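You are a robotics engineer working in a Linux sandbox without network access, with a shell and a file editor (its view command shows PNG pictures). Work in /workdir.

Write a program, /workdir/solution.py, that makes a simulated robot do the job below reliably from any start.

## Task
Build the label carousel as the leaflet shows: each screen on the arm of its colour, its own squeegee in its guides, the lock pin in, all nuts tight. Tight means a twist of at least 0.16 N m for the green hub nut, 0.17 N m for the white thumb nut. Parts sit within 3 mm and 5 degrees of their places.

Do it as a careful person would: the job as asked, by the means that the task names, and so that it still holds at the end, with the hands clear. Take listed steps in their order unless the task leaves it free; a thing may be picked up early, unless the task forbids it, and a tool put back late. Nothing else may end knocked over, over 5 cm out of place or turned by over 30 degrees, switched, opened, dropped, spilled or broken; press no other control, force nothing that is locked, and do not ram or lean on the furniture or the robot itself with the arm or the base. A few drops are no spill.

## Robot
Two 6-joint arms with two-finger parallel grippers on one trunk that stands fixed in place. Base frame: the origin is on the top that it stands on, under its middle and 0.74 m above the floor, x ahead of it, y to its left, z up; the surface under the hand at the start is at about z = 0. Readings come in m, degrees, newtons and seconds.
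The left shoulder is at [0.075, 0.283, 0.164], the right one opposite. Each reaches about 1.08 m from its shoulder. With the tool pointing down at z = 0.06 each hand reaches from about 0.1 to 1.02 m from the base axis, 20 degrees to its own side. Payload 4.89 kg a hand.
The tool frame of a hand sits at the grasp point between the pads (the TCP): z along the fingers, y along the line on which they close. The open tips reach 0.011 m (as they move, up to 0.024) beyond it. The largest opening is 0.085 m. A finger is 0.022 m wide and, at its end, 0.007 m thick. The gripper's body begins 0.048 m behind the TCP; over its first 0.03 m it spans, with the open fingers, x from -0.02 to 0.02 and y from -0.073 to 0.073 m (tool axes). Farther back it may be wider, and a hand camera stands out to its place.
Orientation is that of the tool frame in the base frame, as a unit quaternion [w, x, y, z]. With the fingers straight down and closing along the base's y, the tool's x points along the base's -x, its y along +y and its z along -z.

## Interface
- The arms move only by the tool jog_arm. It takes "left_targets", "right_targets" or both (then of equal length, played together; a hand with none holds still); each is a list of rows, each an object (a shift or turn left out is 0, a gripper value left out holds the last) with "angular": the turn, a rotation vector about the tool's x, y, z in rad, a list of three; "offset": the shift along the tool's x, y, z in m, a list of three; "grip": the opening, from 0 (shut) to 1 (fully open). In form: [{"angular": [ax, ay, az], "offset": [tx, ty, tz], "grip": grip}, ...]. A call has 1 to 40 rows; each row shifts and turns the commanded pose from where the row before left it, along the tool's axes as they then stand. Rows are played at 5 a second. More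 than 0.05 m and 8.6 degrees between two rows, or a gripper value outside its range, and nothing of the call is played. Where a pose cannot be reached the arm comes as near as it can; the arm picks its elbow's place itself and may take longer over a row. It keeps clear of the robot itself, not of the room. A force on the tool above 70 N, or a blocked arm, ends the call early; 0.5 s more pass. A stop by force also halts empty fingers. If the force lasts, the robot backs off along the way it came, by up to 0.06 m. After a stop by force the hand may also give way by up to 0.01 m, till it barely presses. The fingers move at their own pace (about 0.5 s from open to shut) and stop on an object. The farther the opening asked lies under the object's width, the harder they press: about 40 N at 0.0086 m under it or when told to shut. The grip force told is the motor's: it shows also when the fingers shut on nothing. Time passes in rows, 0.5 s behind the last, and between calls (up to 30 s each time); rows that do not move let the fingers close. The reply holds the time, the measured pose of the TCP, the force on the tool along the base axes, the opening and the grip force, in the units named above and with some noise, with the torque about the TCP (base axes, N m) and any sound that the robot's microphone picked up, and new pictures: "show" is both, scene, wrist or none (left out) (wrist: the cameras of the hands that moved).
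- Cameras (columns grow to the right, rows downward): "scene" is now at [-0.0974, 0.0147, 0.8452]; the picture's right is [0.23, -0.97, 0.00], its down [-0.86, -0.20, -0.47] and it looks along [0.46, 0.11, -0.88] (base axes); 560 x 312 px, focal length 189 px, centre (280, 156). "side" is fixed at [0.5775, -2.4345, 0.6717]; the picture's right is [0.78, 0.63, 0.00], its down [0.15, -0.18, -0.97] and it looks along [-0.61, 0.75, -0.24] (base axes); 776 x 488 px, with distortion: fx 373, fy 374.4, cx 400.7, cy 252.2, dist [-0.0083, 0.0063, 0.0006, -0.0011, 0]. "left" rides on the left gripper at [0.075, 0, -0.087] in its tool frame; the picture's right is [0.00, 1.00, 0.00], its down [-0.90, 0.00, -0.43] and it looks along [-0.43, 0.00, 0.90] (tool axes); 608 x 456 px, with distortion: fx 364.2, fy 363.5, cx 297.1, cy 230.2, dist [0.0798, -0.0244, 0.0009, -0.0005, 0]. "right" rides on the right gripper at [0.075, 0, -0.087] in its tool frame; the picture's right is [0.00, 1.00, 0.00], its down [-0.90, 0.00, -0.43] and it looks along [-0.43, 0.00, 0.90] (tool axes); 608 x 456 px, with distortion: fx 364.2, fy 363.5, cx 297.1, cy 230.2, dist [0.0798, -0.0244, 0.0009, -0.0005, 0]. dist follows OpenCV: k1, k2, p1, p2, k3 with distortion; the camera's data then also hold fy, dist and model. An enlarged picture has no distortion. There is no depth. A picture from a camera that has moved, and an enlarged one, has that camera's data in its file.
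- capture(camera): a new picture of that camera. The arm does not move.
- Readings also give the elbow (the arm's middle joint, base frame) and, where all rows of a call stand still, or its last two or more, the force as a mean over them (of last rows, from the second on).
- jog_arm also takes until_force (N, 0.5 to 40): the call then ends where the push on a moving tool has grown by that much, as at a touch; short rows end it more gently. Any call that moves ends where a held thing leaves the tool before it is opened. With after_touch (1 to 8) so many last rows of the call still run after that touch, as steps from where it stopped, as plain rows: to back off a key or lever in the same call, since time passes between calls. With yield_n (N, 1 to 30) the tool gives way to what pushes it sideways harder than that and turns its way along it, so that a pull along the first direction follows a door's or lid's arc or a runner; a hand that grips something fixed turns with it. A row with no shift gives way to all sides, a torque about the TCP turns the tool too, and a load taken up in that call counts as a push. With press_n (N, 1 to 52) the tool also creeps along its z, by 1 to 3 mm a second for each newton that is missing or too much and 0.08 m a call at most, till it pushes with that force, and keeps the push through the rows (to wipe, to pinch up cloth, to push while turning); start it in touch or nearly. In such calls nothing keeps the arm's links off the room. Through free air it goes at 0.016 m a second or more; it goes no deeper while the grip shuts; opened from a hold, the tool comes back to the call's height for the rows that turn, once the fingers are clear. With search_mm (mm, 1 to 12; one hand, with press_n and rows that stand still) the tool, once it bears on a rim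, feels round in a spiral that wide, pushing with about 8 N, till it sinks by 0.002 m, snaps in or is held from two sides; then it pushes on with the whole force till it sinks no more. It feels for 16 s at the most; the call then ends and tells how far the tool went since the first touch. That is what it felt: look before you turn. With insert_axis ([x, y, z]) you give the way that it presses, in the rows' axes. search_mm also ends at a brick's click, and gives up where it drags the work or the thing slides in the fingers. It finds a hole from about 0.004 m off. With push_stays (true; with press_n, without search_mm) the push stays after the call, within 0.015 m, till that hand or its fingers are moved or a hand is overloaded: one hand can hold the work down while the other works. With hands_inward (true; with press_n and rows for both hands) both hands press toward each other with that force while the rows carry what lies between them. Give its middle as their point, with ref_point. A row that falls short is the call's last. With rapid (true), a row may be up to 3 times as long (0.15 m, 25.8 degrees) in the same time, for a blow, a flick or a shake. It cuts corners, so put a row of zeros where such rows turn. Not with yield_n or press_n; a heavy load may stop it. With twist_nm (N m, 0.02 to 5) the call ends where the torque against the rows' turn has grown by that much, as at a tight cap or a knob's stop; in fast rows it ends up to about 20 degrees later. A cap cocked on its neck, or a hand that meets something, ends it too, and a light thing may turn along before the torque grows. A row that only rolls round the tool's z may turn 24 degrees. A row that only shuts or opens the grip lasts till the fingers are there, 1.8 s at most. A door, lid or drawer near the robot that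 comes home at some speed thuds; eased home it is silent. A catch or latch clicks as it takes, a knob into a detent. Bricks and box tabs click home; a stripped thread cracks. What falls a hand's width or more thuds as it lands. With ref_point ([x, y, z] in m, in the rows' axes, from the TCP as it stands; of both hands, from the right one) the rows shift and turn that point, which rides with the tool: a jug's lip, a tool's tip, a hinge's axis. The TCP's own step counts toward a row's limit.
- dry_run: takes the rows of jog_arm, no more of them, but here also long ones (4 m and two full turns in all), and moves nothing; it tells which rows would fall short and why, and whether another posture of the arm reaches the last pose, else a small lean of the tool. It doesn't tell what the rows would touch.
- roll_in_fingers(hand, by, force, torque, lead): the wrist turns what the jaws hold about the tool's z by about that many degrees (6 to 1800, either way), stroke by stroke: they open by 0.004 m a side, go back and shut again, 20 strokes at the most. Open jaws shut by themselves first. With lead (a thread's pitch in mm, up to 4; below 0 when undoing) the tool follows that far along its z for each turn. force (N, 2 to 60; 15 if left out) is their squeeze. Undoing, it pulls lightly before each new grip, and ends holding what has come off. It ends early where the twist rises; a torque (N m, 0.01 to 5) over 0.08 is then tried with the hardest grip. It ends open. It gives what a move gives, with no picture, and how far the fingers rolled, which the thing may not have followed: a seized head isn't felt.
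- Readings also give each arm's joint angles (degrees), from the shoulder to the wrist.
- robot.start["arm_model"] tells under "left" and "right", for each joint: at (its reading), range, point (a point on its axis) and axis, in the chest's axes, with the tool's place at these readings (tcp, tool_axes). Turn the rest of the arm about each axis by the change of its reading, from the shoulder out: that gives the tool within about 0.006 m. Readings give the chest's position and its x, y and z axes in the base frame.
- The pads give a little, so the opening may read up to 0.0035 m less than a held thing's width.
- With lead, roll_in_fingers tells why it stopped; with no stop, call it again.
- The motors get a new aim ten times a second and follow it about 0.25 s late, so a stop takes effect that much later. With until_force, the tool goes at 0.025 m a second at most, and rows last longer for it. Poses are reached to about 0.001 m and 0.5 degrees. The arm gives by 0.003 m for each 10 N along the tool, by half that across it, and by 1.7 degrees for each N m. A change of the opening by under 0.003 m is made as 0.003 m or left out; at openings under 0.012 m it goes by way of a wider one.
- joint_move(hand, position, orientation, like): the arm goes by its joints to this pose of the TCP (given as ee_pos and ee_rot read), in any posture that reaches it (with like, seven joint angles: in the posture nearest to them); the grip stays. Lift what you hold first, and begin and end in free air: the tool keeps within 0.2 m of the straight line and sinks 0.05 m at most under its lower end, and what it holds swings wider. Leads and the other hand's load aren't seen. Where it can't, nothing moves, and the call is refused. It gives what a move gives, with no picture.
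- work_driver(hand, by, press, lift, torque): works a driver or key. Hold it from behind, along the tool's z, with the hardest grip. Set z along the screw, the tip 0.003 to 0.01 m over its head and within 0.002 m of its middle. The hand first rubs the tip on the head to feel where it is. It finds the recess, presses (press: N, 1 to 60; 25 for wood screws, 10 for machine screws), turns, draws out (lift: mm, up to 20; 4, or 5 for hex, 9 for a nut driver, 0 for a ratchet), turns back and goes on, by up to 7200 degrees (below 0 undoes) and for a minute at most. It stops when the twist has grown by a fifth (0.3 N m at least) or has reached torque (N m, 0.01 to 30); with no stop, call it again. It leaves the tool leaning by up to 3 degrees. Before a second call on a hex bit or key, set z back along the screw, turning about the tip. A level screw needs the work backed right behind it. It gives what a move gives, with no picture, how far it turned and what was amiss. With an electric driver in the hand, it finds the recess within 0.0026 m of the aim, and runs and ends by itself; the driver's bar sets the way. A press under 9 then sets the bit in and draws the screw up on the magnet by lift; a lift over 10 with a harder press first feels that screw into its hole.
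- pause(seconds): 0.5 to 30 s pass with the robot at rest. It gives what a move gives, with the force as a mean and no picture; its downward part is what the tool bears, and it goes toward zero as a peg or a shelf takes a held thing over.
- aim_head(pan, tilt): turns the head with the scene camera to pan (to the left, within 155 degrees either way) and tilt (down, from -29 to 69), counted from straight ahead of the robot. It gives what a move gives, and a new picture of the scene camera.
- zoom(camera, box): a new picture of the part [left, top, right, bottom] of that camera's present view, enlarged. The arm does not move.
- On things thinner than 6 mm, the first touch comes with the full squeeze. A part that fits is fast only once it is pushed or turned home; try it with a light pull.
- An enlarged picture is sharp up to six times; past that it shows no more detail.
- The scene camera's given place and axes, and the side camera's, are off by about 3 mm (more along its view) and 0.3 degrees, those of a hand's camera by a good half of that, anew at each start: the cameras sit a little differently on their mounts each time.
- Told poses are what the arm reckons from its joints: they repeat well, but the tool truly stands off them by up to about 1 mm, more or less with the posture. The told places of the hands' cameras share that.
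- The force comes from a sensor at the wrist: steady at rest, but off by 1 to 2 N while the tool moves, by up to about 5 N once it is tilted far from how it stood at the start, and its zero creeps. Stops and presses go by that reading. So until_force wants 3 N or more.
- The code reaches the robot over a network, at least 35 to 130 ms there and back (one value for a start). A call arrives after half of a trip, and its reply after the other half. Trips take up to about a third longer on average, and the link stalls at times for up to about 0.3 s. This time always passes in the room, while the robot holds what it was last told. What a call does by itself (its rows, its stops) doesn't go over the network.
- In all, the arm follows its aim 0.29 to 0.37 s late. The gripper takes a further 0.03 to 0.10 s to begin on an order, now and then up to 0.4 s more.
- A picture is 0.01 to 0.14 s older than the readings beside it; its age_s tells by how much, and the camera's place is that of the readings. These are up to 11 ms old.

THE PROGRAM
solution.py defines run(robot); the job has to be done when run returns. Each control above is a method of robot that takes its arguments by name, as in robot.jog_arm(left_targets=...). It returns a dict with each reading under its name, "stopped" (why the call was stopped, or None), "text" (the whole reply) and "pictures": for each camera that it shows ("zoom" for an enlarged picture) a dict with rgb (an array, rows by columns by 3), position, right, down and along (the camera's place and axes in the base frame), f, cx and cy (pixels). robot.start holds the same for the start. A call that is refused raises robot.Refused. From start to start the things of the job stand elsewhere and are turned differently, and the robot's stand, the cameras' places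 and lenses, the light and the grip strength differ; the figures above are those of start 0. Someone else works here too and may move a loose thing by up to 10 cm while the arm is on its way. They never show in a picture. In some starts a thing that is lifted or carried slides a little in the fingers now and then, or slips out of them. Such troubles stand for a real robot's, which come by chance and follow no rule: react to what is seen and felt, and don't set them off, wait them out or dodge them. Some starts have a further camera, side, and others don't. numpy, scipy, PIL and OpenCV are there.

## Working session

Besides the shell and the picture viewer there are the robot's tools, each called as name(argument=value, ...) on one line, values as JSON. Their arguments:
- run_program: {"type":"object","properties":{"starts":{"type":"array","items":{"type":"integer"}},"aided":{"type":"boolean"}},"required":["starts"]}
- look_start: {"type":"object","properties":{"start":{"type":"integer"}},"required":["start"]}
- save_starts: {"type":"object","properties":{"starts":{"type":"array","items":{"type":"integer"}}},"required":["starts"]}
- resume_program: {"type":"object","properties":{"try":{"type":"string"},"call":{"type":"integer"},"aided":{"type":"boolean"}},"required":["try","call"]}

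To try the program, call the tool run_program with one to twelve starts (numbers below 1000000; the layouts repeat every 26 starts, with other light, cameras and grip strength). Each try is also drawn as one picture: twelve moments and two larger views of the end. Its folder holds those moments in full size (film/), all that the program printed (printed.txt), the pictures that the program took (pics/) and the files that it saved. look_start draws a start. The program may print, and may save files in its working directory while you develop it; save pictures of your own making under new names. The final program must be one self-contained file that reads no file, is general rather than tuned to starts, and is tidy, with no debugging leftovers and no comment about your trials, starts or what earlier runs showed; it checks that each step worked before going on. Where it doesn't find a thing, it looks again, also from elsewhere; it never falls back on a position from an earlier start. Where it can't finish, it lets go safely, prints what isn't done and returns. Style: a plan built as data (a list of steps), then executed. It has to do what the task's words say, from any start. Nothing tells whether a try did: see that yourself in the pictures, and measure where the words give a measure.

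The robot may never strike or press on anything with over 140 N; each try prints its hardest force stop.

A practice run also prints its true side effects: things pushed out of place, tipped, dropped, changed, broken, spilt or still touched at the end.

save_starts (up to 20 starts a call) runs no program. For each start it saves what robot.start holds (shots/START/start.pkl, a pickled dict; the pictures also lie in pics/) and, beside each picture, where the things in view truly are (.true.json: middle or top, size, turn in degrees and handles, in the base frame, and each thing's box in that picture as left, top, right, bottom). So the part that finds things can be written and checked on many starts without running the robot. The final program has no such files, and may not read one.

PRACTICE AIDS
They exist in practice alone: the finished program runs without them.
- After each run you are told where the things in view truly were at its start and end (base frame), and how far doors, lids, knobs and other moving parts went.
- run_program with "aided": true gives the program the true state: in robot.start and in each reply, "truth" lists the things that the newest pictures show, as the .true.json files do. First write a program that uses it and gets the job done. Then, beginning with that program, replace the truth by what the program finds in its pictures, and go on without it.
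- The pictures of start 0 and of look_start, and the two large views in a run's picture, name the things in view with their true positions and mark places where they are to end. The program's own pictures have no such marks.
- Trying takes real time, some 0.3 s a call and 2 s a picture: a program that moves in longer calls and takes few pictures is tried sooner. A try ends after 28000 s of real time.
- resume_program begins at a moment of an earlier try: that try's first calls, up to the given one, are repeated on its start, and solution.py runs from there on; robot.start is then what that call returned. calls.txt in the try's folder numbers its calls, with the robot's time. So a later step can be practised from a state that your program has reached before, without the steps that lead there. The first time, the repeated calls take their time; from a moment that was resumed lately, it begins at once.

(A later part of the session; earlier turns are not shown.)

```bash
cd /workdir && cat src/50_scene.py src/60_ways.py
```

```text
# ---------------------------------------------------------------- the work place: moving in it, searching it

BERTH = 10 * MM
LEANING = np.array([10 * MM, 10 * MM, MM, 0.2 * DEG, 0.2 * DEG, 1.5 * DEG])  # how far the leaflet's page may be off


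@dataclass(eq=False)
class Part:
    name: str
    pose: np.ndarray
    rest: Rest = None  # how it lies, while it is loose
    step: tuple = None  # the step that has put it on the carousel

    @property
    def shape(self):
        return KINDS[self.name].shape

    @property
    def middle(self):
        return apply(self.pose, self.shape.middle)

    @property
    def outline(self):
        return apply(self.pose, self.shape.surround)


def aimed(point, distance, heading, lean):
    """The tool's pose in which its camera looks at a point."""
    tool = flat(0, 0, heading) @ POINTING_DOWN @ turn("y", lean)
    return shift(*point - apply(tool @ CAMERA, distance * UP)) @ tool


def around(point, radius):
    """The corners of a flat box round a point."""
    return point + radius * np.array(list(itertools.product((-1, 1), (-1, 1), (-0.3, 0.3))))


def distances(things, points):
    """How far each point is from the nearest of some (shape, pose) things."""
    return np.min([shape.distance(apply(inverse(pose), points)) for shape, pose in things], axis=0)


def overlap(one, another):
    """Whether two parts would be in each other."""
    return any((distances([(a.shape, a.pose)], apply(b.pose, b.shape.centres)) < 2 * MM).any()
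               for a, b in ((one, another), (another, one)))


def convincing(view, shape, found, others=(), expected=False):
    """Whether a fit shows that the thing is really there; where it is expected, more of it may be hidden."""
    score, share = (0.68, 0.45) if shape.radius < 0.06 else (0.55, 0.3)  # chance agrees sooner with a small outline
    error = colour_error(view, shape, found.pose, others, 0.0 if expected else np.inf)
    return found.score > score and found.count > 25 and (expected or found.share > share) and error < 1.7


def page_contrast(view, pose):
    """How much lighter the picture is inside the page's near side than outside it."""
    inside, outside = (apply(pose, [[(x, PAGE.low[1] + y, 0) for x in np.arange(0.01, 0.12, 0.005) for y in offsets]])
                       for offsets in ((0.005, 0.01, 0.015), (-0.005, -0.015, -0.025)))
    return np.subtract(*(np.median(view.sample(view.tone, view.project(strip)[0])) for strip in (inside, outside)))


class Scene:
    """What is known of the work place, and the two arms in it."""

    def __init__(self, robot, wanted):
        self.arms = [Arm(robot, "right"), Arm(robot, "left")]
        self.wanted, self.parts, self.room = wanted, [], None
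        self.leaflets = [LEAFLET_STAND @ shift(-0.01, y) for y in (-0.08, 0.08)]  # until it has been seen
        self.clutter = CLUTTER, np.eye(4)
        self.last_seen = None  # where the part that went missing last was
        self.unseen = Counter()  # the parts that the last search did not turn up
        self.failures, self.random = 0, np.random.default_rng(0)

    def whims(self, count):
        """Random costs that grow as tries at a step keep failing, so that other ways get their turn."""
        return self.random.random(count) * 0.3 * np.clip(self.failures - 1, 0, 4)

    # ---- getting about

    def surroundings(self):
        """The large things, whose places are known only roughly."""
        large = [(shape, np.eye(4)) for shape in ROBOT_FRAME]
        if self.room is not None:
            large += [(WALLS, self.room)] + [(LEAFLET, self.room @ at) for at in (*self.leaflets, OTHER_LEAFLET)]
        return large

    def fixtures(self):
        return [] if self.room is None else [(shape, self.room) for shape in FIXTURES]

    def things(self, *without):
        """The fixtures and the parts that are in no hand."""
        without += tuple(arm.load for arm in self.arms)
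        return self.fixtures() + [(part.shape, part.pose) for part in self.parts if part not in without]

    def other(self, arm):
        return self.arms[1 - self.arms.index(arm)]

    def space(self, arm, obstacles, opening=None):
        """The arm's space as things stand or, given an opening, with an empty hand and the other arm parked."""
        other = self.other(arm)
        links, tools = other.chain.forward(other.joints if opening is None else PARKING[other.side])
        ends = np.concatenate([links[0], apply(tools[0], [[[0, 0, -0.13], [0, 0, -0.04]]])])
        hand = hand_balls(arm.opening if opening is None else opening)
        if arm.load and opening is None:
            hand = np.vstack([hand, load_balls(arm.load.shape, arm.load_pose)])
        return Space(arm.chain, hand, self.surroundings() + obstacles, (ends, np.r_[LINK_RADII, 0.11]))

    @staticmethod
    def parked(arm):
        return np.abs(arm.joints - PARKING[arm.side]).max() < 5 * DEG

    def park(self, arm):
        if not self.parked(arm):
            self._travel(arm, arm.chain.forward(PARKING[arm.side])[1][0])

    def use(self, arm):
        """Get the other arm out of this one's way."""
        if self.room is not None:
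            self.park(self.other(arm))

    def travel(self, arm, goal):
        self.use(arm)
        self._travel(arm, goal)

    def spread(self, arm, opening):
        """Open or shut an empty hand, after getting it to where there is room for that."""
        self.use(arm)
        if opening > arm.opening + 3 * MM:
            near = self.space(arm, self.things() + [(TABLE, np.eye(4))])
            arm.glide(self._clear_of(arm.pose, near, self.space(arm, self.things() + [self.clutter], opening)))
        arm.grip(opening)

    def _travel(self, arm, goal):
        """Rise clear of things, cross to above the goal and come down to it."""
        near, far = (self.space(arm, self.things() + [floor]) for floor in ((TABLE, np.eye(4)), self.clutter))
        for _ in range(6):
            risen, above = (self._clear_of(pose, near, far) for pose in (arm.pose, goal))
            postures = far.path(*arm.chain.solve([risen, above]), BERTH)
            if postures is None:
                break
            poses = line(arm.pose, risen) + [risen] + arm.sweep(postures) + line(above, goal, STRIDE / 2)
            if arm.accepts(poses):
                return arm.reach(poses)
        raise Trouble(f"the {arm.side} arm finds no free way")

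    @staticmethod
    def _clear_of(pose, near, far):
        """The nearest pose, straight from the given one, that keeps a berth from everything."""
        ways = [UP, -pose[:3, 2]] + [unit(np.array([x, y, z])) for z in (2, 0.5, -0.5)
                                     for x, y in itertools.product((-1, 0, 1), repeat=2) if x or y]
        least = max(-PLENTY, min(0.0, near.clearance(near.chain.solve(pose))[0]) - 0.5 * MM)
        for distance in np.arange(0, 0.2, 0.012):
            ends = np.array([shift(*distance * way) @ pose for way in ways])
            ends = ends[far.clearance(far.chain.solve(ends), BERTH) > 0]
            clear = near.clear_lines(pose, ends, int(distance / (8 * MM)) + 1, least)
            if clear.any():
                return ends[clear.argmax()]
        raise Trouble("there is no room for the hand")

    # ---- getting to know the room and the cameras

    def find_room(self):
        """Find the squeegee rack, which tells where the bench's walls and fixtures are."""
        arm = self.arms[0]
        for x, y, heading in ((0.45, 0.0, 0), (0.45, 0.1, -70), (0.4, -0.1, 70), (0.35, 0.05, 0), (0.5, -0.1, 0)):
            self.travel(arm, flat(x, y, heading * DEG, 0.42) @ POINTING_DOWN @ turn("y", 15 * DEG))
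            view = arm.look()
            for frame in candidates(view, RACK.shape, RACK.rests[0], np.array([0.2, -0.4]), np.array([0.8, 0.5]), 8):
                found = fit([view], RACK.shape, frame, 3 * MM)
                if found.score > 0.6 and colour_error(view, RACK.shape, found.pose) < 1.3:
                    self.room = flat(*found.pose[:2, 3], yaw_of(found.pose))
                    return
        raise Trouble("the squeegee rack is not to be seen")

    def calibrate(self, arm):
        """Measure how the camera sits on the hand, by turning the hand over the rack."""
        space, views = self.space(arm, self.things(), FULL_OPENING), []
        self.use(arm)
        for y, z, heading in ((0, 0.26, -90), (0, 0.17, 0), (0.06, 0.26, 0), (0, 0.26, 90), (0, 0.17, 180),
                              (0, 0.17, -90), (0, 0.17, 90)):
            pose = self.room @ flat(0, y, heading * DEG, z) @ POINTING_DOWN
            if len(views) < 5 and space.clearance(arm.chain.solve(pose), BERTH)[0] > 0:
                self.travel(arm, pose)
                views.append(arm.look(apply(self.room, RACK.shape.corners)))
        mount, found = calibrate(views, RACK.shape, self.room)
        if len(views) < 3 or found.score < 0.72:
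            raise Trouble(f"the {arm.side} camera cannot be checked on the rack")
        arm.mount = mount
        if not self.parts:
            self.room = flat(*found.pose[:2, 3], yaw_of(found.pose))
            self.parts = [Part(f"{solid.colour} squeegee", self.room @ shift(solid.centre[0], 0, 6 * MM),
                               KINDS[f"{solid.colour} squeegee"].rests[0]) for solid in RACK.shape.solids]

    def overlook(self, poses, points=None):
        """Views from those of the poses that an arm can get to."""
        for pose in poses:
            for arm in sorted(self.arms, key=self.parked)[:1 if any(arm.load for arm in self.arms) else 2]:
                if self.space(arm, self.things() + [self.clutter]).clearance(arm.chain.solve(pose), BERTH)[0] > 0:
                    self.travel(arm, pose)
                    yield arm.look(points)
                    break

    def find_leaflet(self):
        """The leaflet stands loose: measure where, by the near corner of its pale page."""
        stands = [self.room @ LEAFLET_STAND @ shift(y=y) for y in np.arange(-0.1, 0.101, 0.0125)]
        for view in self.overlook(self.room @ flat(-0.03, y, heading * DEG, 0.42) @ POINTING_DOWN @ turn("y", 15 * DEG)
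                                  for y, heading in ((0.07, 0), (0.0, 0), (0.14, 0), (0.07, 60), (0.07, -60))):
            fits = [fit([view], PAGE, stand @ PAGE_SLOPE, 12 * MM, LEANING, stand) for stand in stands]
            found = max(fits, key=lambda found: found.count * page_contrast(view, found.pose))
            if found.score > 0.6 and found.count > 80 and page_contrast(view, found.pose) > 0.05:
                self.leaflets = [inverse(self.room) @ found.pose @ inverse(PAGE_SLOPE)]
                return

    # ---- finding the parts

    def missing(self):
        return self.wanted - Counter(part.name for part in self.parts)

    def forget(self, part, why):
        """Give up what was known of a part, so that it is searched for again."""
        self.parts.remove(part)
        self.last_seen = part.middle * [1, 1, 0]
        raise Trouble(f"the {part.name} {why}")

    def bench(self, spacing, area=BENCH):
        """Points all over the bench where a part could lie."""
        x, y = (np.arange(low + spacing / 2, high, spacing) for low, high in area)
        points = apply(self.room, list(itertools.product(x, y, [8 * MM])))
        return points[distances(self.surroundings(), points) > 0]

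    def lookouts(self, cells, distance):
        """Poses from which a camera overlooks the bench, each with its arm and the cells that it sees."""
        poses = np.array([aimed(point, distance, heading * DEG, lean * DEG) for point in self.bench(0.14)
                          for heading in range(-135, 181, 45) for lean in (24, 4)])
        screens = self.surroundings() + [(part.shape, part.pose) for part in self.parts if part.step]
        for arm in self.arms:
            space = self.space(arm, self.things() + [self.clutter], FULL_OPENING)
            postures = arm.chain.solve(poses)
            free = space.clearance(postures, BERTH) > 15 * MM
            for links, pose in zip(arm.chain.forward(postures[free])[0], poses[free]):
                camera = pose @ CAMERA
                local = apply(inverse(camera), cells)
                across, down = np.abs(local[:, 0]) / local[:, 2], local[:, 1] / local[:, 2]
                seen = (across < 0.68) & (down > -0.5) & ((down < 0.06) | ((across < 0.2) & (down < 0.45)))
                for shape, at in screens:
                    seen[seen] = ~shape.hides(apply(inverse(at), camera[:3, 3]), apply(inverse(at), cells[seen]))
                sights = cells[seen] + np.linspace(0.2, 0.8, 6)[:, None, None] * (camera[:3, 3] - cells[seen])
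                gaps = segment_distances(sights, np.concatenate([links[:WRIST], space.other_arm[0]])[None])
                seen[seen] = gaps.min((0, 1)) > 0.075
                yield arm, pose, seen

    def at_hand(self, step):
        return [part for part in self.parts if part.name == step.part and (not part.step or part.step is step)]

    def survey(self, distance, names):
        """Look over the bench from a distance, until the named parts are found or all of it has been seen."""
        if not self.missing().keys() & names:
            return
        cells = self.bench(0.03)
        interest = np.ones(len(cells))
        if self.last_seen is not None:
            interest = 0.02 + np.exp(-(norm(cells - self.last_seen) / 0.12) ** 2)
        arms, poses, seen = zip(*self.lookouts(cells, distance))
        busy = np.array([not self.parked(arm) for arm in arms])
        while self.missing().keys() & names and (np.array(seen) @ interest).any():
            best = int(np.argmax(np.array(seen) @ interest / (2 - busy + self.whims(len(seen)))))
            arm, busy = arms[best], np.array([arm is arms[best] for arm in arms])
            interest[seen[best]] = 0
            try:
                self.travel(arm, poses[best])
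            except Trouble:
                continue
            if arm.opening < FULL_OPENING - 5 * MM:
                arm.grip(FULL_OPENING)
            self.inspect(arm, arm.look(), apply(self.room, [[*corner, 0] for corner in zip(*BENCH)])[:, :2])

    def search(self, step):
        """Look for the missing parts, from other places each time round; the step needs its own."""
        if not self.at_hand(step) or self.missing() - self.unseen:
            for distance in (0.44, 0.3, 0.37):
                self.survey(distance, self.wanted)
            self.unseen = self.missing()
        if not self.at_hand(step):  # it may have been taken for another of the small parts
            self.parts = [part for part in self.parts if part.step or part.shape.radius > 0.03]
            raise Trouble(f"the {step.part} is not to be seen")

    def inspect(self, arm, view, area):
        """Look for the missing parts in a picture, and enlarge what looks like one to be sure."""
        guesses, solid = [], self.surroundings() + self.fixtures()[2:]
        for name in self.missing():
            shape = KINDS[name].shape
            for rest in KINDS[name].rests:
                for pose in candidates(view, shape, rest, *area, 14):
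                    guess = Part(name, pose, rest)
                    if distances(solid, guess.middle) > -10 * MM and colour_error(view, shape, guess.pose) < 2.2:
                        found = fit([view], shape, guess.pose, 3 * MM)
                        guess.pose, error = found.pose, colour_error(view, shape, found.pose)
                        if found.score > 0.45 and found.share > 0.25 and error < 1.8:
                            guesses.append((found.score - 0.2 * error, guess))
        for _, guess in sorted(guesses, key=lambda guess: -guess[0]):
            clashes = [part for part in self.parts if overlap(guess, part)]
            if guess.name in self.missing() and all(
                    not part.step and part.shape.radius < 0.7 * guess.shape.radius for part in clashes):
                close = arm.look(guess.outline)
                others = self.things(*clashes) + [(shape, np.eye(4)) for shape in ROBOT_FRAME]
                found = best_fit([close], guess.shape, guess.pose, others=others)
                if convincing(close, guess.shape, found, others):
                    guess.pose = found.pose
                    self.parts = [part for part in self.parts if part not in clashes] + [guess]


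# ---------------------------------------------------------------- choosing how to take and set down a part

ABOVE = 0.07  # the hand comes straight down on a part from this height, and leaves the same way
GAP = 4 * MM  # between an opened finger and the part

# The tool's pose in the part's frame, the width, the dislike, and whether the hand comes along its fingers.
Grasp = namedtuple("Grasp", "tool width cost slant", defaults=(0.0, False))
Way = namedtuple("Way", "cost arm part grasp start goal")  # start and goal are poses of the part


def turns(symmetry):
    """The turns about z that leave a thing looking the same."""
    count = symmetry or 24
    return [turn("z", 2 * np.pi * k / count) for k in range(count)]


def grasps(shape, rest):
    """The ways to put the pads on a resting part.  They close level, and the hand may lean across that."""
    for grip in rest.grips:
        width = grip.width * MM
        headings = [grip.heading, grip.heading + 180] if rest.symmetry == 1 else [grip.heading]
        for heading, lean in itertools.product(headings, sorted({*grip.leans, *(-lean for lean in grip.leans)})):
            side = 11 * MM if lean >= 0 else -11 * MM  # the lower corner of the tips
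            corner = flat(grip.x * MM, grip.y * MM, heading * DEG, grip.floor * MM) @ shift(side * (1 - abs(lean) / 45))
            tool = (inverse(rest.pose) @ corner @ POINTING_DOWN @ turn("y", lean * DEG)
                    @ shift(side, 0, -tip_reach(width)))
            balls = hand_balls(width + 2 * GAP)
            if (shape.distance(apply(tool, balls[:, :3])) > balls[:, 3] + balls[:, 4]).all():
                yield Grasp(tool, width, grip.cost)


def alike(pose, rest):
    """The poses in which a resting part looks as it does in the given one."""
    return [pose @ inverse(rest.pose) @ spin @ rest.pose for spin in turns(rest.symmetry)]


def backed(tool, distance, slant):
    """The tool drawn back from a pose: straight up or, at a slant, along its fingers."""
    return tool @ shift(z=-distance) if slant else raised(tool, distance)


def sidestep(part):
    """The level shift that brings a part out from under the rim of the robot's foot, where it cannot be lifted."""
    points = apply(part.pose, part.shape.edges(apply(inverse(part.pose), part.middle + UP))[:, :3])
    nearest = min((points[:, None, :2] - FEET).reshape(-1, 2), key=norm)
    return shift(*unit(nearest) * max(0.0, FOOT_RADIUS + 6 * MM - norm(nearest)))


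def cheapest(ways):
    return min(ways, key=lambda way: way.cost, default=None)


class Planner(Scene):
    """Chooses the arm and the grasp for a part, and a place to lay it down in between."""

    def costs(self, arm, tools, opening, obstacles, slant):
        """How awkward it is to come down to each tool pose; infinite where the hand cannot."""
        costs = np.full(len(tools), np.inf)
        tops = backed(tools, ABOVE, slant)
        free = self.space(arm, obstacles + [(TABLE, np.eye(4))], opening).clear_lines(tools, tops, 4)
        if free.any():
            postures, space = arm.chain.solve(tools[free]), self.space(arm, [], opening)
            room = np.minimum(space.clearance(postures), space.clearance(arm.chain.solve(tops[free])))
            margin = arm.chain.margin(postures)
            lean = np.arccos(np.clip(-tools[free, 2, 2], -1, 1))
            costs[free] = (np.clip(1 - room / 0.03, 0, 1) ** 2 + 0.5 * np.clip(1 - margin / (25 * DEG), 0, 1) ** 2
                           + (lean / (50 * DEG)) ** 2 + 0.03 * postures[:, 5] ** 2)
        return costs + self.whims(len(costs))

    def table(self, arm, options, poses, obstacles, slant=False):
        """Costs for each grasp (rows) of a part at each pose (columns)."""
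        costs = np.full((len(options), len(poses)), np.inf)
        for width in {grasp.width for grasp in options}:
            rows = [row for row, grasp in enumerate(options) if grasp.width == width]
            tools = np.array([pose @ options[row].tool for row in rows for pose in poses])
            costs[rows] = self.costs(arm, tools, width + 2 * GAP, obstacles, slant).reshape(len(rows), -1)
        return costs

    def usable(self, options, poses, obstacles, slant=False):
        """Each arm and grasp that works at one of the poses, with its cost and the best of those poses."""
        return [(costs.min() + grasp.cost, arm, grasp._replace(slant=slant), poses[costs.argmin()])
                for arm in self.arms for grasp, costs in zip(options, self.table(arm, options, poses, obstacles, slant))
                if np.isfinite(costs.min())]

    def takings(self, part, obstacles):
        """The ways to take a part from where it lies among obstacles; the plainest kind that there is."""
        options, poses = list(grasps(part.shape, part.rest)), alike(part.pose, part.rest)
        points, aside = load_balls(part.shape, part.pose)[:, :3], sidestep(part)
        if aside[:2, 3].any():
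            obstacles = obstacles + [(shape, inverse(aside) @ pose) for shape, pose in obstacles]
            if distances(obstacles, points).min() < MM:
                return []
        rises = distances(obstacles, points + np.arange(0.03, ABOVE + 0.01, 0.01)[:, None, None] * UP).min() > MM
        usual = [grasp for grasp in options if grasp.cost < SPARE]
        leaning = [grasp for grasp in options if (part.pose @ grasp.tool)[2, 2] > -0.9]
        return (rises and (self.usable(usual, poses, obstacles) or self.usable(options, poses, obstacles))
                or self.usable(leaning, poses, obstacles, slant=True))

    def onward(self, begun, poses, obstacles):
        """The costs (rows) of going on with each usable arm and grasp to each pose (columns)."""
        costs = np.full((len(begun), len(poses)), np.inf)
        for arm in self.arms:
            rows = [row for row, entry in enumerate(begun) if entry[1] is arm]
            costs[rows] = self.table(arm, [begun[row][2] for row in rows], poses, obstacles)
        return costs + np.array([entry[0] for entry in begun]).reshape(-1, 1)

    def direct(self, part, goals, suits):
        """The best way to take a part and bring it to one of the goals, with a grasp that suits."""
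        begun = [entry for entry in self.takings(part, self.things(part)) if suits(entry[2])]
        return cheapest(Way(costs.min() + 0.2 * self.parked(arm), arm, part, grasp, start, goals[costs.argmin()])
                        for (_, arm, grasp, start), costs in zip(begun, self.onward(begun, goals, self.things(part)))
                        if np.isfinite(costs.min()))

    def spots(self, shape, rest, obstacles):
        """Places on the mat, the roomiest first, each with the poses in which a part lies free there."""
        heights = np.array([[0, 0, 0], [0, 0, 0.03], [0, 0, 0.06]])[:, None]
        obstacles, points = obstacles + self.surroundings(), self.bench(0.04, MAT)
        room = np.minimum(distances(obstacles, points + heights).min(0), shape.radius + 0.05)
        centred = shift(*-apply(rest.pose, shape.middle) * [1, 1, 0]) @ rest.pose
        outline = load_balls(shape, centred)[:, :3]
        for x, y, _ in points[np.argsort(0.1 * norm(points[:, :2] - [0.35, 0.05]) - room)]:
            frames = [flat(x, y) @ spin for spin in turns(0 if rest.symmetry else 1)[::2]]
            poses = [frame @ centred for frame in frames
                     if distances(obstacles, apply(frame, outline) + heights).min() > 15 * MM]
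            if poses:
                yield poses

    def detour(self, part, goals, suits, ghosts):
        """The best way to lay a part down clear of the ghosts, where it can be taken to one of the goals."""
        now, ways = self.things(part), []
        begun = sorted(self.takings(part, now), key=lambda entry: entry[0])[:12]
        options = [grasp for grasp in grasps(part.shape, part.rest) if suits(grasp)]
        ending = self.usable(options, goals, now)
        for count, poses in enumerate(self.spots(part.shape, part.rest, now + ghosts) if begun and ending else []):
            spun = [same for pose in poses for same in alike(pose, part.rest)[::1 if part.rest.symmetry else 2]]
            onward = self.onward(ending, spun, now + ghosts).min(0).reshape(len(poses), -1).min(1)
            costs = self.onward(begun, spun, now) + np.repeat(onward, len(spun) // len(poses))
            row, column = np.unravel_index(costs.argmin(), costs.shape)
            if np.isfinite(costs[row, column]):
                ways.append(Way(costs[row, column], begun[row][1], part, *begun[row][2:], spun[column]))
            if len(ways) >= 5 or count >= 60:
                break
        return cheapest(ways)
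```

```bash
cd /workdir && cat src/65_carry.py src/90_plan.py
```

```text
# ---------------------------------------------------------------- taking parts up and laying them down

# How far a part may be from where it is thought to be, along and about x, y and z.
IN_HAND = np.array([2 * MM, 0.3 * MM, 1 * MM, 0.4 * DEG, 2 * DEG, 1 * DEG])
SLID = np.array([6 * MM, 0.5 * MM, 6 * MM, 1 * DEG, 10 * DEG, 5 * DEG])
TALL = 50 * MM  # a part that rests this high stands only in its rack


class Carrier(Planner):
    """Moves parts about the bench."""

    def outlook(self, arm, pose, part, focus):
        """A pose near the given one from which the camera sees much of a part, most of all round the focus."""
        back = -unit(pose[:3, 0] * [1, 1, 0])
        poses = [shift(*along * back + across * pose[:3, 1] + up * UP) @ pose for along, across, up in (
            (0, 0, 0), (0.04, 0, 0.01), (0.08, 0, 0.02), (0.12, 0, 0.03), (0.04, 0.07, 0.02), (0.04, -0.07, 0.02),
            (-0.04, 0, 0.03), (0, 0.11, 0.03), (0, -0.11, 0.03))]
        free = self.space(arm, self.things()).clear_lines(pose, poses, 6)
        merits = []
        for other in poses:
            view = arm.foresee(other)
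            rows = part.shape.edges(apply(inverse(part.pose), view.eye))
            points = apply(part.pose, rows[:, :3])
            near = rows[:, 6] / (1 + (norm(points - focus) / 0.04) ** 2)
            merits.append(near @ view.sees(points, self.things(part)) / (1 + norm(other[:3, 3] - pose[:3, 3]) / 0.25))
        return poses[int(np.argmax(np.where(free, merits / (1 + self.whims(len(poses))), -1)))]

    def remeasure(self, arm, part):
        """Look closely at a loose part; tell how far it is from where it was thought to be."""
        view, others, before = arm.look(part.outline), self.things(part), part.outline
        found = best_fit([view], part.shape, part.pose, others=others)
        if not convincing(view, part.shape, found, others, expected=True):
            self.forget(part, "is not where it was")
        part.pose = found.pose
        return norm(part.outline - before).max()

    def seize(self, way):
        """Look at a part from close by, come down on it and shut the fingers."""
        arm, part, grasp = way.arm, way.part, way.grasp
        part.pose = way.start
        self.spread(arm, grasp.width + 2 * GAP)
        above = backed(part.pose @ grasp.tool, ABOVE, grasp.slant)
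        self.travel(arm, self.outlook(arm, above, part, apply(part.pose @ grasp.tool, 15 * MM * UP)))
        if self.remeasure(arm, part) > 8 * MM:
            raise Trouble(f"the {part.name} has moved")
        tool = part.pose @ grasp.tool
        arm.reach(line(arm.pose, above) + line(above, backed(tool, 30 * MM, grasp.slant)))
        if arm.feel(tool, 5 * MM, 6):
            arm.glide(above)
            self.forget_near(part)
            self.forget(part, "is not free to be taken")
        arm.settle(tool)
        arm.grip(grasp.width - 10 * MM)
        arm.load, arm.load_pose, arm.grasp, arm.offers = part, inverse(arm.pose) @ part.pose, grasp, 0
        self.check_hold(arm)

    def take(self, way):
        self.seize(way)
        arm, aside = way.arm, sidestep(way.part)
        if aside[:2, 3].any():
            arm.feel(aside @ raised(arm.pose, 2 * MM), 4 * MM, 10)
        arm.glide(backed(arm.pose, ABOVE, way.grasp.slant), 15 * MM)
        self.check_hold(arm)

    def forget_near(self, part):
        """Something is in the way: give up what was known of the part's neighbours on the bench."""
        self.parts = [other for other in self.parts if other is part or other.step or other.rest.level > TALL
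                      or norm(other.middle - part.middle) > 0.2]

    def check_hold(self, arm):
        """Make sure that the fingers stand as wide as the load is."""
        if not -4 * MM < arm.opening - arm.grasp.width < 2 * MM:
            part, arm.load = arm.load, None
            part.pose = arm.pose @ arm.load_pose
            if arm.opening > arm.grasp.width:
                arm.grip(arm.opening + 2 * GAP)
            self.forget(part, "is not in the fingers")

    def measure_load(self, arm, view):
        """Correct where the load is thought to be in the hand; tell whether the picture shows that."""
        part, pads = arm.load, arm.pose @ shift(z=15 * MM)
        found = fit([view], part.shape, arm.pose @ arm.load_pose, 2.5 * MM, IN_HAND, pads)
        if found.score < 0.85:
            wider = best_fit([view], part.shape, arm.pose @ arm.load_pose, SLID, pads)
            found = wider if wider.score > found.score + 0.08 else found
        self.note("held", found, arm, view)
        if found.score > 0.5:
            arm.load_pose = inverse(arm.pose) @ found.pose
        view.blockers.append((part.shape, arm.pose @ arm.load_pose))
        return found.score > 0.5

    def let_go(self, arm):
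        arm.load.pose = arm.pose @ arm.load_pose
        arm.load = None
        arm.grip(arm.grasp.width + 2 * GAP)
        arm.glide(raised(arm.pose, ABOVE), 20 * MM)

    def lay_down(self, arm, goal):
        """Set the load on the bench."""
        part = arm.load
        self.travel(arm, raised(goal @ inverse(arm.load_pose), 45 * MM))
        self.check_hold(arm)
        self.measure_load(arm, arm.look(apply(arm.pose @ arm.load_pose, part.shape.surround)))
        tool = goal @ inverse(arm.load_pose)
        arm.settle(raised(tool, 30 * MM))
        arm.feel(raised(tool, -3 * MM), 3 * MM, 5)
        self.let_go(arm)
        part.pose = goal
        self.remeasure(arm, part)

    def set_aside(self, part, goals, suits, ghosts):
        """Move a part to where it can be taken to its goal, and stays clear of the ghosts."""
        way = self.detour(part, goals, suits, ghosts)
        if way is None:
            self.forget(part, "cannot be reached")
        self.note("way", way)
        self.take(way)
        self.lay_down(way.arm, way.goal)

    def place_for(self, arm, poses, obstacles):
        """The pose, of those given, to which the arm can best bring its load; None if there is none."""
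        costs = self.table(arm, [arm.grasp], poses, obstacles)[0]
        return poses[costs.argmin()] if np.isfinite(costs.min()) else None

    def empty_hands(self, ghosts):
        """Lay down whatever is held: on a free spot or, a part that cannot stand there, back where it was."""
        for arm in self.arms:
            if arm.load:
                self.check_hold(arm)
                part, obstacles = arm.load, self.things() + ghosts
                goals = (self.place_for(arm, [same for pose in poses for same in alike(pose, part.rest)], obstacles)
                         for poses in self.spots(part.shape, part.rest, obstacles))
                goal = part.pose if part.rest.level > TALL else next((g for g in goals if g is not None), None)
                if goal is None:
                    raise Trouble(f"there is no place to lay the {part.name} down")
                self.lay_down(arm, goal)
# ---------------------------------------------------------------- the plan

# The skill, the part, the part that it goes on, its seat in the base's frame, how far above the seat
# it first meets something, how far above the seat it is let go, and a nut's pitch and twist.
Step = namedtuple("Step", "skill part host seat entry short thread", defaults=(None, None, np.eye(4), 0.0, 0.0, None))


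def on_arm(colour, x, z):
    return turn("z", COLOURS.index(colour) * np.pi / 2) @ shift(x * MM, 0, z * MM)


PLAN = [
    Step(Job.get_ready),
    Step(Job.set_up, "base"),
    Step(Job.slide_on, "bearing ring", "base", shift(z=46 * MM), 48.5 * MM),
    Step(Job.slide_on, "platen", "base", shift(128 * MM, 0, 46 * MM), 10 * MM),
    Step(Job.slide_on, "rotor", "base", shift(z=54 * MM), 40.5 * MM),
    Step(Job.slide_on, "collar", "rotor", shift(z=74 * MM), 20.5 * MM),
    Step(Job.lock, "lock pin", "rotor", shift(LOCK * MM, LOCK * MM, 62 * MM), 19 * MM, 6 * MM),
    Step(Job.screw_on, "hub nut", "rotor", shift(z=82.5 * MM), 12 * MM, thread=(1.25 * MM, 0.24)),
    *(Step(Job.slide_on, f"{colour} screen", "rotor", on_arm(colour, 0, 62), 26 * MM) for colour in COLOURS),
    *(Step(Job.screw_on, "thumb nut", f"{colour} screen", on_arm(colour, 60, 78), 10 * MM, thread=(MM, 0.25))
      for colour in COLOURS),
    *(Step(Job.slide_on, f"{colour} squeegee", f"{colour} screen", on_arm(colour, 160.5, 64), 26 * MM, MM)
      for colour in COLOURS),
    Step(Job.straighten),
]
LAST = Step(Job.withdraw)
TRIES = 12


def describe(step):
    words = [step.skill.__name__.replace("_", " "), step.part, step.host and f"({step.host})"]
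    return " ".join(filter(None, words))


def run(robot):
    job = Job(robot, PLAN)
    undone = list(itertools.dropwhile(job.attempt, PLAN))
    if not job.attempt(LAST):
        undone.append(LAST)
    print("Not done: " + "; ".join(map(describe, undone)) if undone else "The carousel is built.")
```

```bash
cd /workdir && cat src/70_job.py
```

```text
# ---------------------------------------------------------------- making way for the carousel

def level(pose):
    return flat(pose[0, 3], pose[1, 3], yaw_of(pose), pose[2, 3])


def slid(before, after):
    """The level motion from one pose to another."""
    return flat(*after[:2, 3], yaw_of(after)) @ inverse(flat(*before[:2, 3], yaw_of(before)))


def usual_grasp(grasp):
    return grasp.cost < SPARE


def upright_grasp(grasp):
    return usual_grasp(grasp) and grasp.tool[2, 2] < -0.999


def suiting(step):
    """The test for a grasp with which a step's part can be mounted."""
    return upright_grasp if step.thread else usual_grasp


class Site(Carrier):
    """Knows where the parts belong, and keeps the way there free."""

    def __init__(self, robot, plan):
        super().__init__(robot, Counter(step.part for step in plan if step.part))
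        self.plan = [step for step in plan if step.host]
        self.next_site = None  # where the base is about to go

    def part(self, name):
        return next(part for part in self.parts if part.name == name)

    def loose(self):
        return [part for part in self.parts if not part.step]

    def mounted(self):
        return [part for part in self.parts if part.step]

    def remaining(self):
        return [step for step in self.plan if not any(step is part.step for part in self.parts)]

    def target(self, step):
        """Where a step's part belongs, by what is known of the part that it goes on."""
        host = next((part for part in self.mounted() if part.name == step.host), self.part("base"))
        pose, seat = host.pose if self.next_site is None else self.next_site, inverse(host.step.seat) @ step.seat
        x, y, _ = apply(pose, seat[:3, 3] * [1, 1, 0.5])
        return flat(x, y, yaw_of(pose @ seat), step.seat[2, 3])

    def goals(self, step):
        """The poses in which a step's part may be let go."""
        return [raised(self.target(step), step.short) @ spin for spin in turns(KINDS[step.part].symmetry)]

    def ghosts(self):
        """The parts that are still to be mounted, where they will be."""
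        if not self.mounted():
            return []
        base = [] if self.next_site is None else [(BASE.shape, self.next_site)]
        return base + [(KINDS[step.part].shape, self.target(step)) for step in self.remaining()]

    # ---- moving loose parts out of the way

    def move_away(self, part):
        """Lay a loose part down where it is in nobody's way and can be taken for its own step."""
        step = next(step for step in self.remaining() if step.part == part.name)
        self.set_aside(part, self.goals(step), suiting(step), self.ghosts())

    def uncover(self, part):
        """Where a loose part cannot be taken for its neighbours, move one of those away."""
        if self.takings(part, self.things(part)):
            return
        others = [other for other in self.loose() if other is not part and other.rest.level < TALL]
        for other in sorted(others, key=lambda other: distances([(other.shape, other.pose)], part.middle))[:4]:
            if self.takings(part, self.things(part, other)) and self.takings(other, self.things(other)):
                return self.move_away(other)

    def make_room(self, step):
        """Move away the loose parts that could no longer be taken after a step."""
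        ghost = [(KINDS[step.part].shape, self.target(step))]
        for part in self.loose():
            if part.name != step.part and part.rest.level < TALL and distances(ghost, part.middle) < 0.2:
                staying = self.things(*self.loose())
                if not self.takings(part, staying + ghost) and self.takings(part, staying):
                    self.uncover(part)
                    self.move_away(part)

    # ---- where the base should stand

    def leeway(self, site):
        """How far the finished carousel keeps from what is fixed, with its base at a site."""
        parts = [(BASE.shape, site)] + [(KINDS[step.part].shape, site @ step.seat) for step in self.plan]
        points = np.vstack([load_balls(shape, pose)[:, :3] for shape, pose in parts if shape.radius > 0.035])
        return distances(self.surroundings() + self.fixtures(), points).min()

    def hardship(self, site):
        """How awkward the worst step is with the base at a site; infinite if the carousel cannot be built."""
        built, worst = self.fixtures() + [(BASE.shape, site)], 0.0 if self.leeway(site) > 4 * MM else np.inf
        for step in itertools.takewhile(lambda _: worst < np.inf, self.plan):
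            kind, seat = KINDS[step.part], site @ step.seat
            options = list(filter(suiting(step), grasps(kind.shape, kind.rests[0])))
            ways = self.usable(options, [raised(seat, step.short) @ spin for spin in turns(kind.symmetry)], built)
            worst = max(worst, min((way[0] for way in ways), default=np.inf))
            built.append((kind.shape, seat))
        return worst

    def better_site(self, base):
        """A near site with room to spare, of those to which the base trails when it is drawn by its block."""
        pivot, middle = shift(-0.15), shift(*BASE.shape.middle)
        sites = [level(base.pose) @ pivot @ turn("z", swing * DEG) @ shift(ahead) @ inverse(pivot)
                 for swing in range(-30, 31, 5) for ahead in np.arange(-0.12, 0.22, 0.03)]
        sites = sorted((site for site in sites if self.leeway(site) > 18 * MM),
                       key=lambda site: apart(site @ middle, base.pose @ middle))[:10]
        costs = [self.hardship(site) + 0.05 * rank for rank, site in enumerate(sites)]
        if min(costs, default=np.inf) == np.inf:
            raise Trouble("there is no site with room for the carousel")
        return sites[int(np.argmin(costs))]

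    def drag(self, base, site):
        """Slide the base over the bench by its block, after clearing its way."""
        self.next_site = site
        track = [(base.shape, pose) for pose in line(base.pose, site, 10 * MM)]
        for part in self.loose():
            if distances(track, load_balls(part.shape, part.pose)[:, :3]).min() < 12 * MM:
                self.uncover(part)
                self.move_away(part)
        self.next_site = None
        way = self.direct(base, [site], usual_grasp)
        if way is None:
            raise Trouble("the base cannot be reached")
        self.seize(way)
        way.arm.feel(site @ inverse(way.arm.load_pose), 4 * MM, 40)
        self.let_go(way.arm)
        self.remeasure(way.arm, base)

    # ---- keeping track of the carousel

    def move_carousel(self, motion):
        for part in self.mounted():
            part.pose = motion @ part.pose

    def find_carousel(self):
        """Look from high above for the carousel, by its uppermost large part."""
        large = [part for part in self.mounted() if part.shape.radius > 0.07]
        key = max(large, key=lambda part: part.step.seat[2, 3])
        rest = Rest(shift(z=key.step.seat[2, 3]), key.step.seat[2, 3] + key.rest.level, 1, [])
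        above = (aimed(key.middle, 0.45, heading * DEG, 20 * DEG) for heading in range(-135, 181, 45))
        self.clutter = CLUTTER, shift(z=0.085)
        try:
            for view in self.overlook(above):
                for pose in candidates(view, key.shape, rest, key.middle[:2] - 0.15, key.middle[:2] + 0.15, 8):
                    found = fit([view], key.shape, pose, 3 * MM)
                    if convincing(view, key.shape, found):
                        return self.move_carousel(slid(key.pose, found.pose))
        finally:
            self.clutter = CLUTTER, np.eye(4)


# ---------------------------------------------------------------- putting parts on the carousel

HOVER = 12 * MM  # a part waits this far above the first thing that it can touch
STROKES, LOOSE = 10, 0.9 * MM  # so many strokes at most run a nut down to this far above its seat
SEATED = np.array([3 * MM, 3 * MM, 0.5 * MM, 0.8 * DEG, 0.8 * DEG, 4 * DEG])
PLACED = np.array([3 * MM, 3 * MM, 4 * MM, 2 * DEG, 2 * DEG, 5 * DEG])


class Job(Site):
    """The skills that the plan's steps name."""

    # ---- what all mounting has in common

    def astray(self, step):
        """The parts that an earlier try has left on a step's seat."""
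        middle = apply(self.target(step), KINDS[step.part].shape.middle)
        return [part for part in self.at_hand(step) if norm(part.middle - middle) < 0.03]

    def fetch(self, step):
        """Get a step's part into a hand, with a grasp that will also do for mounting it; tell which arm."""
        for arm in self.arms:
            if arm.load and arm.offers > 0:
                return arm
        self.empty_hands(self.ghosts())
        self.search(step)
        self.make_room(step)
        for _ in range(3):
            parts = self.astray(step) or self.at_hand(step)
            way = cheapest(filter(None, (self.direct(part, self.goals(step), suiting(step)) for part in parts)))
            if way:
                self.note("way", way)
                if step.thread and self.astray(step):
                    self.unscrew(way, step.thread[0])
                else:
                    self.take(way)
                way.arm.offers = 2
                return way.arm
            part = max(parts, key=lambda part: bool(self.takings(part, self.things(part))))
            if part.rest.level > TALL:
                break
            self.uncover(part)
            self.move_away(part)
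        raise Trouble(f"the {step.part} cannot be brought to its place")

    def measure_host(self, host, views, seat):
        found = best_fit(views, host.shape, host.pose, SEATED, shift(*seat), self.things(host))
        self.note("host", found, host, views)
        if found.score < (0.45 if host.name == "base" else 0.6):  # the base's grey edges are faint
            self.find_carousel()
            raise Trouble(f"the {host.name} is not where it was")
        if host.name == "base":
            self.move_carousel(slid(host.pose, found.pose))
        elif host.name == "rotor":
            self.move_carousel(shift(*(found.pose - host.pose)[:2, 3]))
        host.pose = found.pose

    def line_up(self, arm, step):
        """Hover over the seat, measure the host and the load, and tell the tool's pose when the part is home."""
        part, host, goal = arm.load, self.part(step.host), self.place_for(arm, self.goals(step), self.things())
        arm.offers = 0 if goal is None else arm.offers - 1
        if goal is None:
            raise Trouble(f"the {part.name} cannot be mounted as it is held")
        spin = inverse(raised(self.target(step), step.short)) @ goal
        hover = raised(self.target(step) @ spin @ inverse(arm.load_pose), step.entry + HOVER)
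        seat = apply(goal, part.shape.middle * [0.4, 1, 0])
        outlook, views = self.outlook(arm, hover, host, seat), []
        self.travel(arm, outlook)
        self.check_hold(arm)
        if apart(outlook, hover) > MM:
            views.append(arm.look(around(seat, 0.06)))
            views[0].blockers.append((part.shape, arm.pose @ arm.load_pose))
            arm.glide(hover)
            self.check_hold(arm)
        views.append(arm.look(np.vstack([around(seat, 0.03), apply(arm.pose @ arm.load_pose, part.shape.surround)])))
        if not self.measure_load(arm, views[-1]):
            arm.offers = 0
            raise Trouble(f"the {part.name} has slid too far in the fingers")
        self.measure_host(host, views, seat)
        home = self.target(step) @ spin @ inverse(arm.load_pose)
        arm.settle(raised(home, step.entry + 3 * MM))
        return home

    def lower(self, arm, home, aim, enough):
        """Lower the load toward a height over home; where it catches higher than enough, let it find its way."""
        for coaxing in ({"yield_n": 2}, {"search_mm": 3}, {"yield_n": 2}, None):
            arm.feel(raised(arm.pose, home[2, 3] + aim - arm.pose[2, 3]), 3 * MM, 5)
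            self.note("lower", arm, home)
            self.check_hold(arm)
            if arm.pose[2, 3] - home[2, 3] < enough:
                return
            if coaxing:
                arm.press(8, 3, **coaxing)
        arm.glide(raised(arm.pose, ABOVE), 10 * MM)
        raise Trouble(f"the {arm.load.name} does not go down")

    def push_home(self, part, step):
        """Press a part into its seat with the tips of the shut fingers; tell which arm did it."""
        tips = Grasp(shift(z=part.shape.high[2] + tip_reach(0)) @ POINTING_DOWN, 0)
        seated = raised(level(part.pose), step.seat[2, 3] - part.pose[2, 3])
        choices = self.usable([tips], [seated @ spin for spin in turns(0)], self.things(part))
        if not choices:
            raise Trouble(f"the {part.name} cannot be reached")
        _, arm, _, pose = min(choices, key=lambda choice: choice[0] + 0.5 * self.parked(choice[1]))
        tool = pose @ tips.tool
        self.spread(arm, 0)
        self.travel(arm, raised(tool, 18 * MM))
        arm.feel(tool, 3 * MM, 5)
        for force in (15, 30, 40, 50):
            arm.press(force, 6)
            self.note("lower", arm, tool)
            if arm.pose[2, 3] - tool[2, 3] < 0.6 * MM and force > 15:
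                break
        arm.glide(raised(tool, ABOVE))
        arm.grip(40 * MM)
        return arm

    def free_turn(self, arm, opening):
        """By what angles the empty hand can turn about its axis from where it stands, back and on."""
        angles = np.arange(-35, 36) * 10 * DEG
        postures = arm.joints - np.outer(angles, np.eye(6)[5]) * arm.chain.mirror[1]
        room = self.space(arm, [], opening).clearance(postures)
        blocked = (room < min(0.0, room[35]) - MM) | (np.abs(postures[:, 5]) > 168 * DEG)
        return angles[blocked & (angles < 0)].max() + 10 * DEG, angles[blocked & (angles > 0)].min() - 10 * DEG

    def run_down(self, arm, seat, pitch):
        """Turn the held nut nearly down its stud, in long strokes of the wrist; the fingers end open round it."""
        opening, askew = arm.grasp.width + 2 * GAP, untwist(arm.load_pose @ arm.grasp.tool)
        height = (arm.pose @ arm.load_pose - seat)[2, 3]
        arm.load, askew = None, norm(askew[:2]) > 1.5 * MM or norm(askew[3:5]) > 2.5 * DEG
        for stroke in range(STROKES):
            wanted = 0.0 if askew and stroke == 0 else (height - LOOSE) / pitch * 2 * np.pi
            angle = np.clip(wanted, 0, self.free_turn(arm, opening)[1])
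            stopped = arm.spin(angle, pitch, twist_nm=0.12)
            self.note("spin", angle / DEG, stopped, arm.moment, arm.force)
            height -= pitch * angle / (2 * np.pi)
            arm.grip(opening)
            over = shift(*seat[:3, 3] + (height + arm.grasp.tool[2, 3]) * UP)
            if lean_of(arm.pose @ POINTING_DOWN) > DEG:
                arm.glide(over @ turn("z", yaw_of(arm.pose) + np.pi) @ POINTING_DOWN, 5 * MM)
            back, on = self.free_turn(arm, opening)
            done = stopped or height < LOOSE + 0.1 * pitch or stroke == STROKES - 1
            arm.spin((back + on) / 2 if done else back)
            arm.glide(over @ turn("z", yaw_of(arm.pose) + np.pi) @ POINTING_DOWN)
            if done:
                return
            arm.grip(arm.grasp.width - 6 * MM)

    def tighten(self, arm, pitch, torque):
        """Roll the nut between the open fingers until it resists with the torque; tell whether it did."""
        stops = (arm.roll(720, lead=pitch / MM, torque=torque)["stopped"] or "" for _ in range(4))
        return any("torque asked" in stop for stop in stops)

    def unscrew(self, way, pitch):
        """Take a nut off its stud again."""
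        self.seize(way)
        arm, width = way.arm, way.grasp.width
        for _ in range(3):
            arm.roll(-1800, lead=-pitch / MM, torque=0.5)
            if arm.opening < width + 2 * MM:  # the fingers stay shut on what has come off
                arm.grip(width - 10 * MM)
                arm.glide(raised(arm.pose, ABOVE), 15 * MM)
                return self.check_hold(arm)
        self.let_go(arm)
        raise Trouble(f"the {way.part.name} does not come off its stud")

    def confirm(self, arm, part, step):
        """Look at a part that has been let go, and count it as mounted if it is in its place."""
        target, others, body, seen = self.target(step), self.things(part), part.shape.solids[0].centre, False
        part.pose = supposed = raised(part.pose, target[2, 3] - part.pose[2, 3])
        elsewhere = (aimed(part.middle, 0.25, yaw_of(arm.pose) + k * 70 * DEG, 12 * DEG) for k in range(5))
        for view in itertools.chain([arm.look(part.outline)], itertools.islice(self.overlook(elsewhere, part.outline), 2)):
            found = best_fit([view], part.shape, supposed, PLACED, others=others)
            self.note("placed", found, part, view, target)
            if found.score > 0.6 and found.count > 20:
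                seen, part.pose, off = True, found.pose, apply(found.pose, body) - apply(target, body)
                if norm(off[:2]) < 4.5 * MM and abs(off[2]) < 3 * MM and lean_of(found.pose) < 6.5 * DEG:
                    part.pose, part.step = raised(found.pose, -off[2]), step
                    return
        if not seen:
            self.forget(part, "is not on the carousel")
        raise Trouble(f"the {part.name} does not sit in its place")

    def skew(self, screen):
        """Look from above by what angle a screen is off its arm; the thumb nuts show how the rotor stands."""
        nuts, base = [part for part in self.parts if part.name == "thumb nut"], self.part("base").pose
        above = (level(base) @ turn("z", heading * DEG) @ aimed([0.23 * distance, 0, 0.08], distance, 0, 20 * DEG)
                 for distance in (0.45, 0.35) for heading in (45, -45, 135, -135, 0, 90, -90, 180))
        for view in self.overlook(above, np.vstack([part.outline for part in (screen, *nuts)])):
            seen = {}
            for part in (screen, *nuts):
                found = best_fit([view], part.shape, part.pose, others=self.things(part))
                if convincing(view, part.shape, found, self.things(part)):
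                    seen[part] = found.pose
            if screen in seen and len(seen) > 3:
                screen.pose = seen.pop(screen)
                seats, places = np.transpose([(complex(*nut.step.seat[:2, 3]), complex(*pose[:2, 3]))
                                              for nut, pose in seen.items()])
                rotor = np.angle(np.vdot(seats - seats.mean(), places))
                return wrap(yaw_of(screen.pose) - yaw_of(screen.step.seat) - rotor)
        raise Trouble(f"the {screen.name} is not to be seen")

    def nudge(self, screen, angle):
        """Turn a screen on its dowels: put the open fingers astride a side wall, and push that with one of them."""
        walls = [grasp for grasp in grasps(screen.shape, screen.rest)
                 if abs(grasp.tool[1, 3]) > 0.035 and abs(grasp.tool[1, 1]) > 0.9]
        poses = [raised(screen.pose, 2 * MM) @ shift(x) for x in (0.012, 0, -0.01)]
        choices = self.usable(walls, poses, self.things(screen))
        if not choices:
            return
        _, arm, grasp, pose = min(choices, key=lambda choice: choice[0] + 0.3 * self.parked(choice[1]))
        astride = inverse(screen.pose) @ pose @ grasp.tool
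        self.spread(arm, grasp.width + 2 * GAP)
        self.travel(arm, raised(screen.pose @ astride, 45 * MM))
        found = best_fit([arm.look(screen.outline)], screen.shape, screen.pose, others=self.things(screen))
        screen.pose = found.pose if found.score > 0.6 else screen.pose
        if not arm.feel(screen.pose @ astride, 5 * MM, 5):
            screen.pose = screen.pose @ shift(0.05) @ turn("z", angle) @ shift(-0.05)
            slack = np.copysign((arm.opening - grasp.width) / 2, angle)
            arm.feel(screen.pose @ shift(y=slack) @ astride, MM, 10)
            self.note("nudge", screen.name, found.score, angle / DEG, arm.force)
            arm.glide(screen.pose @ astride)
        arm.glide(raised(arm.pose, ABOVE), 20 * MM)

    # ---- the skills

    def get_ready(self, step):
        """Find the way about the room, check both cameras and look for the base."""
        left = self.arms[1]
        left.chain.low[0] = min(left.joints[0], 0) - 3 * DEG  # further out, its shoulder might meet the base's spindle
        if self.room is None:
            self.find_room()
        for arm in self.arms:
            if arm.mount is None:
                self.calibrate(arm)
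        self.find_leaflet()
        self.survey(0.44, ["base"])
        left.chain.low[0] = -left.chain.high[0]

    def set_up(self, step):
        """Leave the base where it stands or, if the carousel cannot be built there, slide it a little."""
        self.next_site = None
        self.empty_hands(self.ghosts())
        self.search(step)
        base = self.part("base")
        base.step = step
        if self.hardship(level(base.pose)) == np.inf:
            self.drag(base, self.better_site(base))
            if self.hardship(level(base.pose)) == np.inf:
                raise Trouble("there is not yet room round the base")

    def slide_on(self, step):
        arm = self.fetch(step)
        part, home = arm.load, self.line_up(arm, step)
        self.lower(arm, home, step.short or -2 * MM, step.short + 1.8 * MM)
        self.let_go(arm)
        self.confirm(arm, part, step)

    def lock(self, step):
        """Put the pin through the rotor, draw the rotor round by it until it is over the tube, and press it in."""
        if not self.astray(step):
            arm, rotor, base = self.fetch(step), self.part("rotor"), self.part("base")
            pin, home = arm.load, self.line_up(arm, step)
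            self.lower(arm, home, 12 * MM, 14 * MM)
            swing = level(rotor.pose) @ turn("z", yaw_of(base.pose) - yaw_of(rotor.pose)) @ inverse(level(rotor.pose))
            arm.glide(shift(*(swing @ home - home)[:3, 3]) @ arm.pose, MM)
            rotor.pose = swing @ rotor.pose
            self.lower(arm, home, step.short, 8.3 * MM)
            self.let_go(arm)
            pin.pose = raised(self.target(step), step.short)
        pin = self.astray(step)[0]
        self.confirm(self.push_home(pin, step), pin, step)

    def screw_on(self, step):
        """Start a nut on its stud, run it down and tighten it."""
        arm, (pitch, torque) = self.fetch(step), step.thread
        nut, home = arm.load, self.line_up(arm, step)
        self.lower(arm, home, step.entry - 7 * MM, step.entry - 2 * MM)
        nut.pose = seat = self.target(step)
        self.run_down(arm, seat, pitch)
        tight = self.tighten(arm, pitch, torque)
        arm.glide(raised(arm.pose, ABOVE), 20 * MM)
        self.confirm(arm, nut, step)
        if not tight:
            nut.step = None
            raise Trouble(f"the {nut.name} does not become tight")
        host = self.part(step.host)
        host.pose = seat @ inverse(step.seat) @ host.step.seat  # the nut has drawn it level

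    def straighten(self, step):
        """The screens have play on their dowels: bring each of them in line with its arm."""
        skews = {screen: self.skew(screen) for screen in (self.part(f"{colour} screen") for colour in COLOURS)}
        crooked = [screen for screen, angle in skews.items() if abs(angle) > 0.9 * DEG]
        for screen in crooked:
            self.nudge(screen, -skews[screen])
        for screen in crooked:
            if abs(self.skew(screen)) > 1.2 * DEG:
                raise Trouble(f"the {screen.name} is not yet in line with its arm")

    def withdraw(self, step):
        """Leave nothing in the hands, and take both arms away."""
        self.empty_hands([])
        for arm in sorted(self.arms, key=self.parked):
            self.park(arm)

    def attempt(self, step):
        """Carry out a step, and try it again where it goes wrong; tell whether it is done."""
        for self.failures in range(TRIES):
            try:
                step.skill(self, step)
                return True
            except (Trouble, self.arms[0].robot.Refused) as trouble:
                print(f"{describe(step)}: {trouble}")
        return False

    def note(self, *a):
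        pass
```

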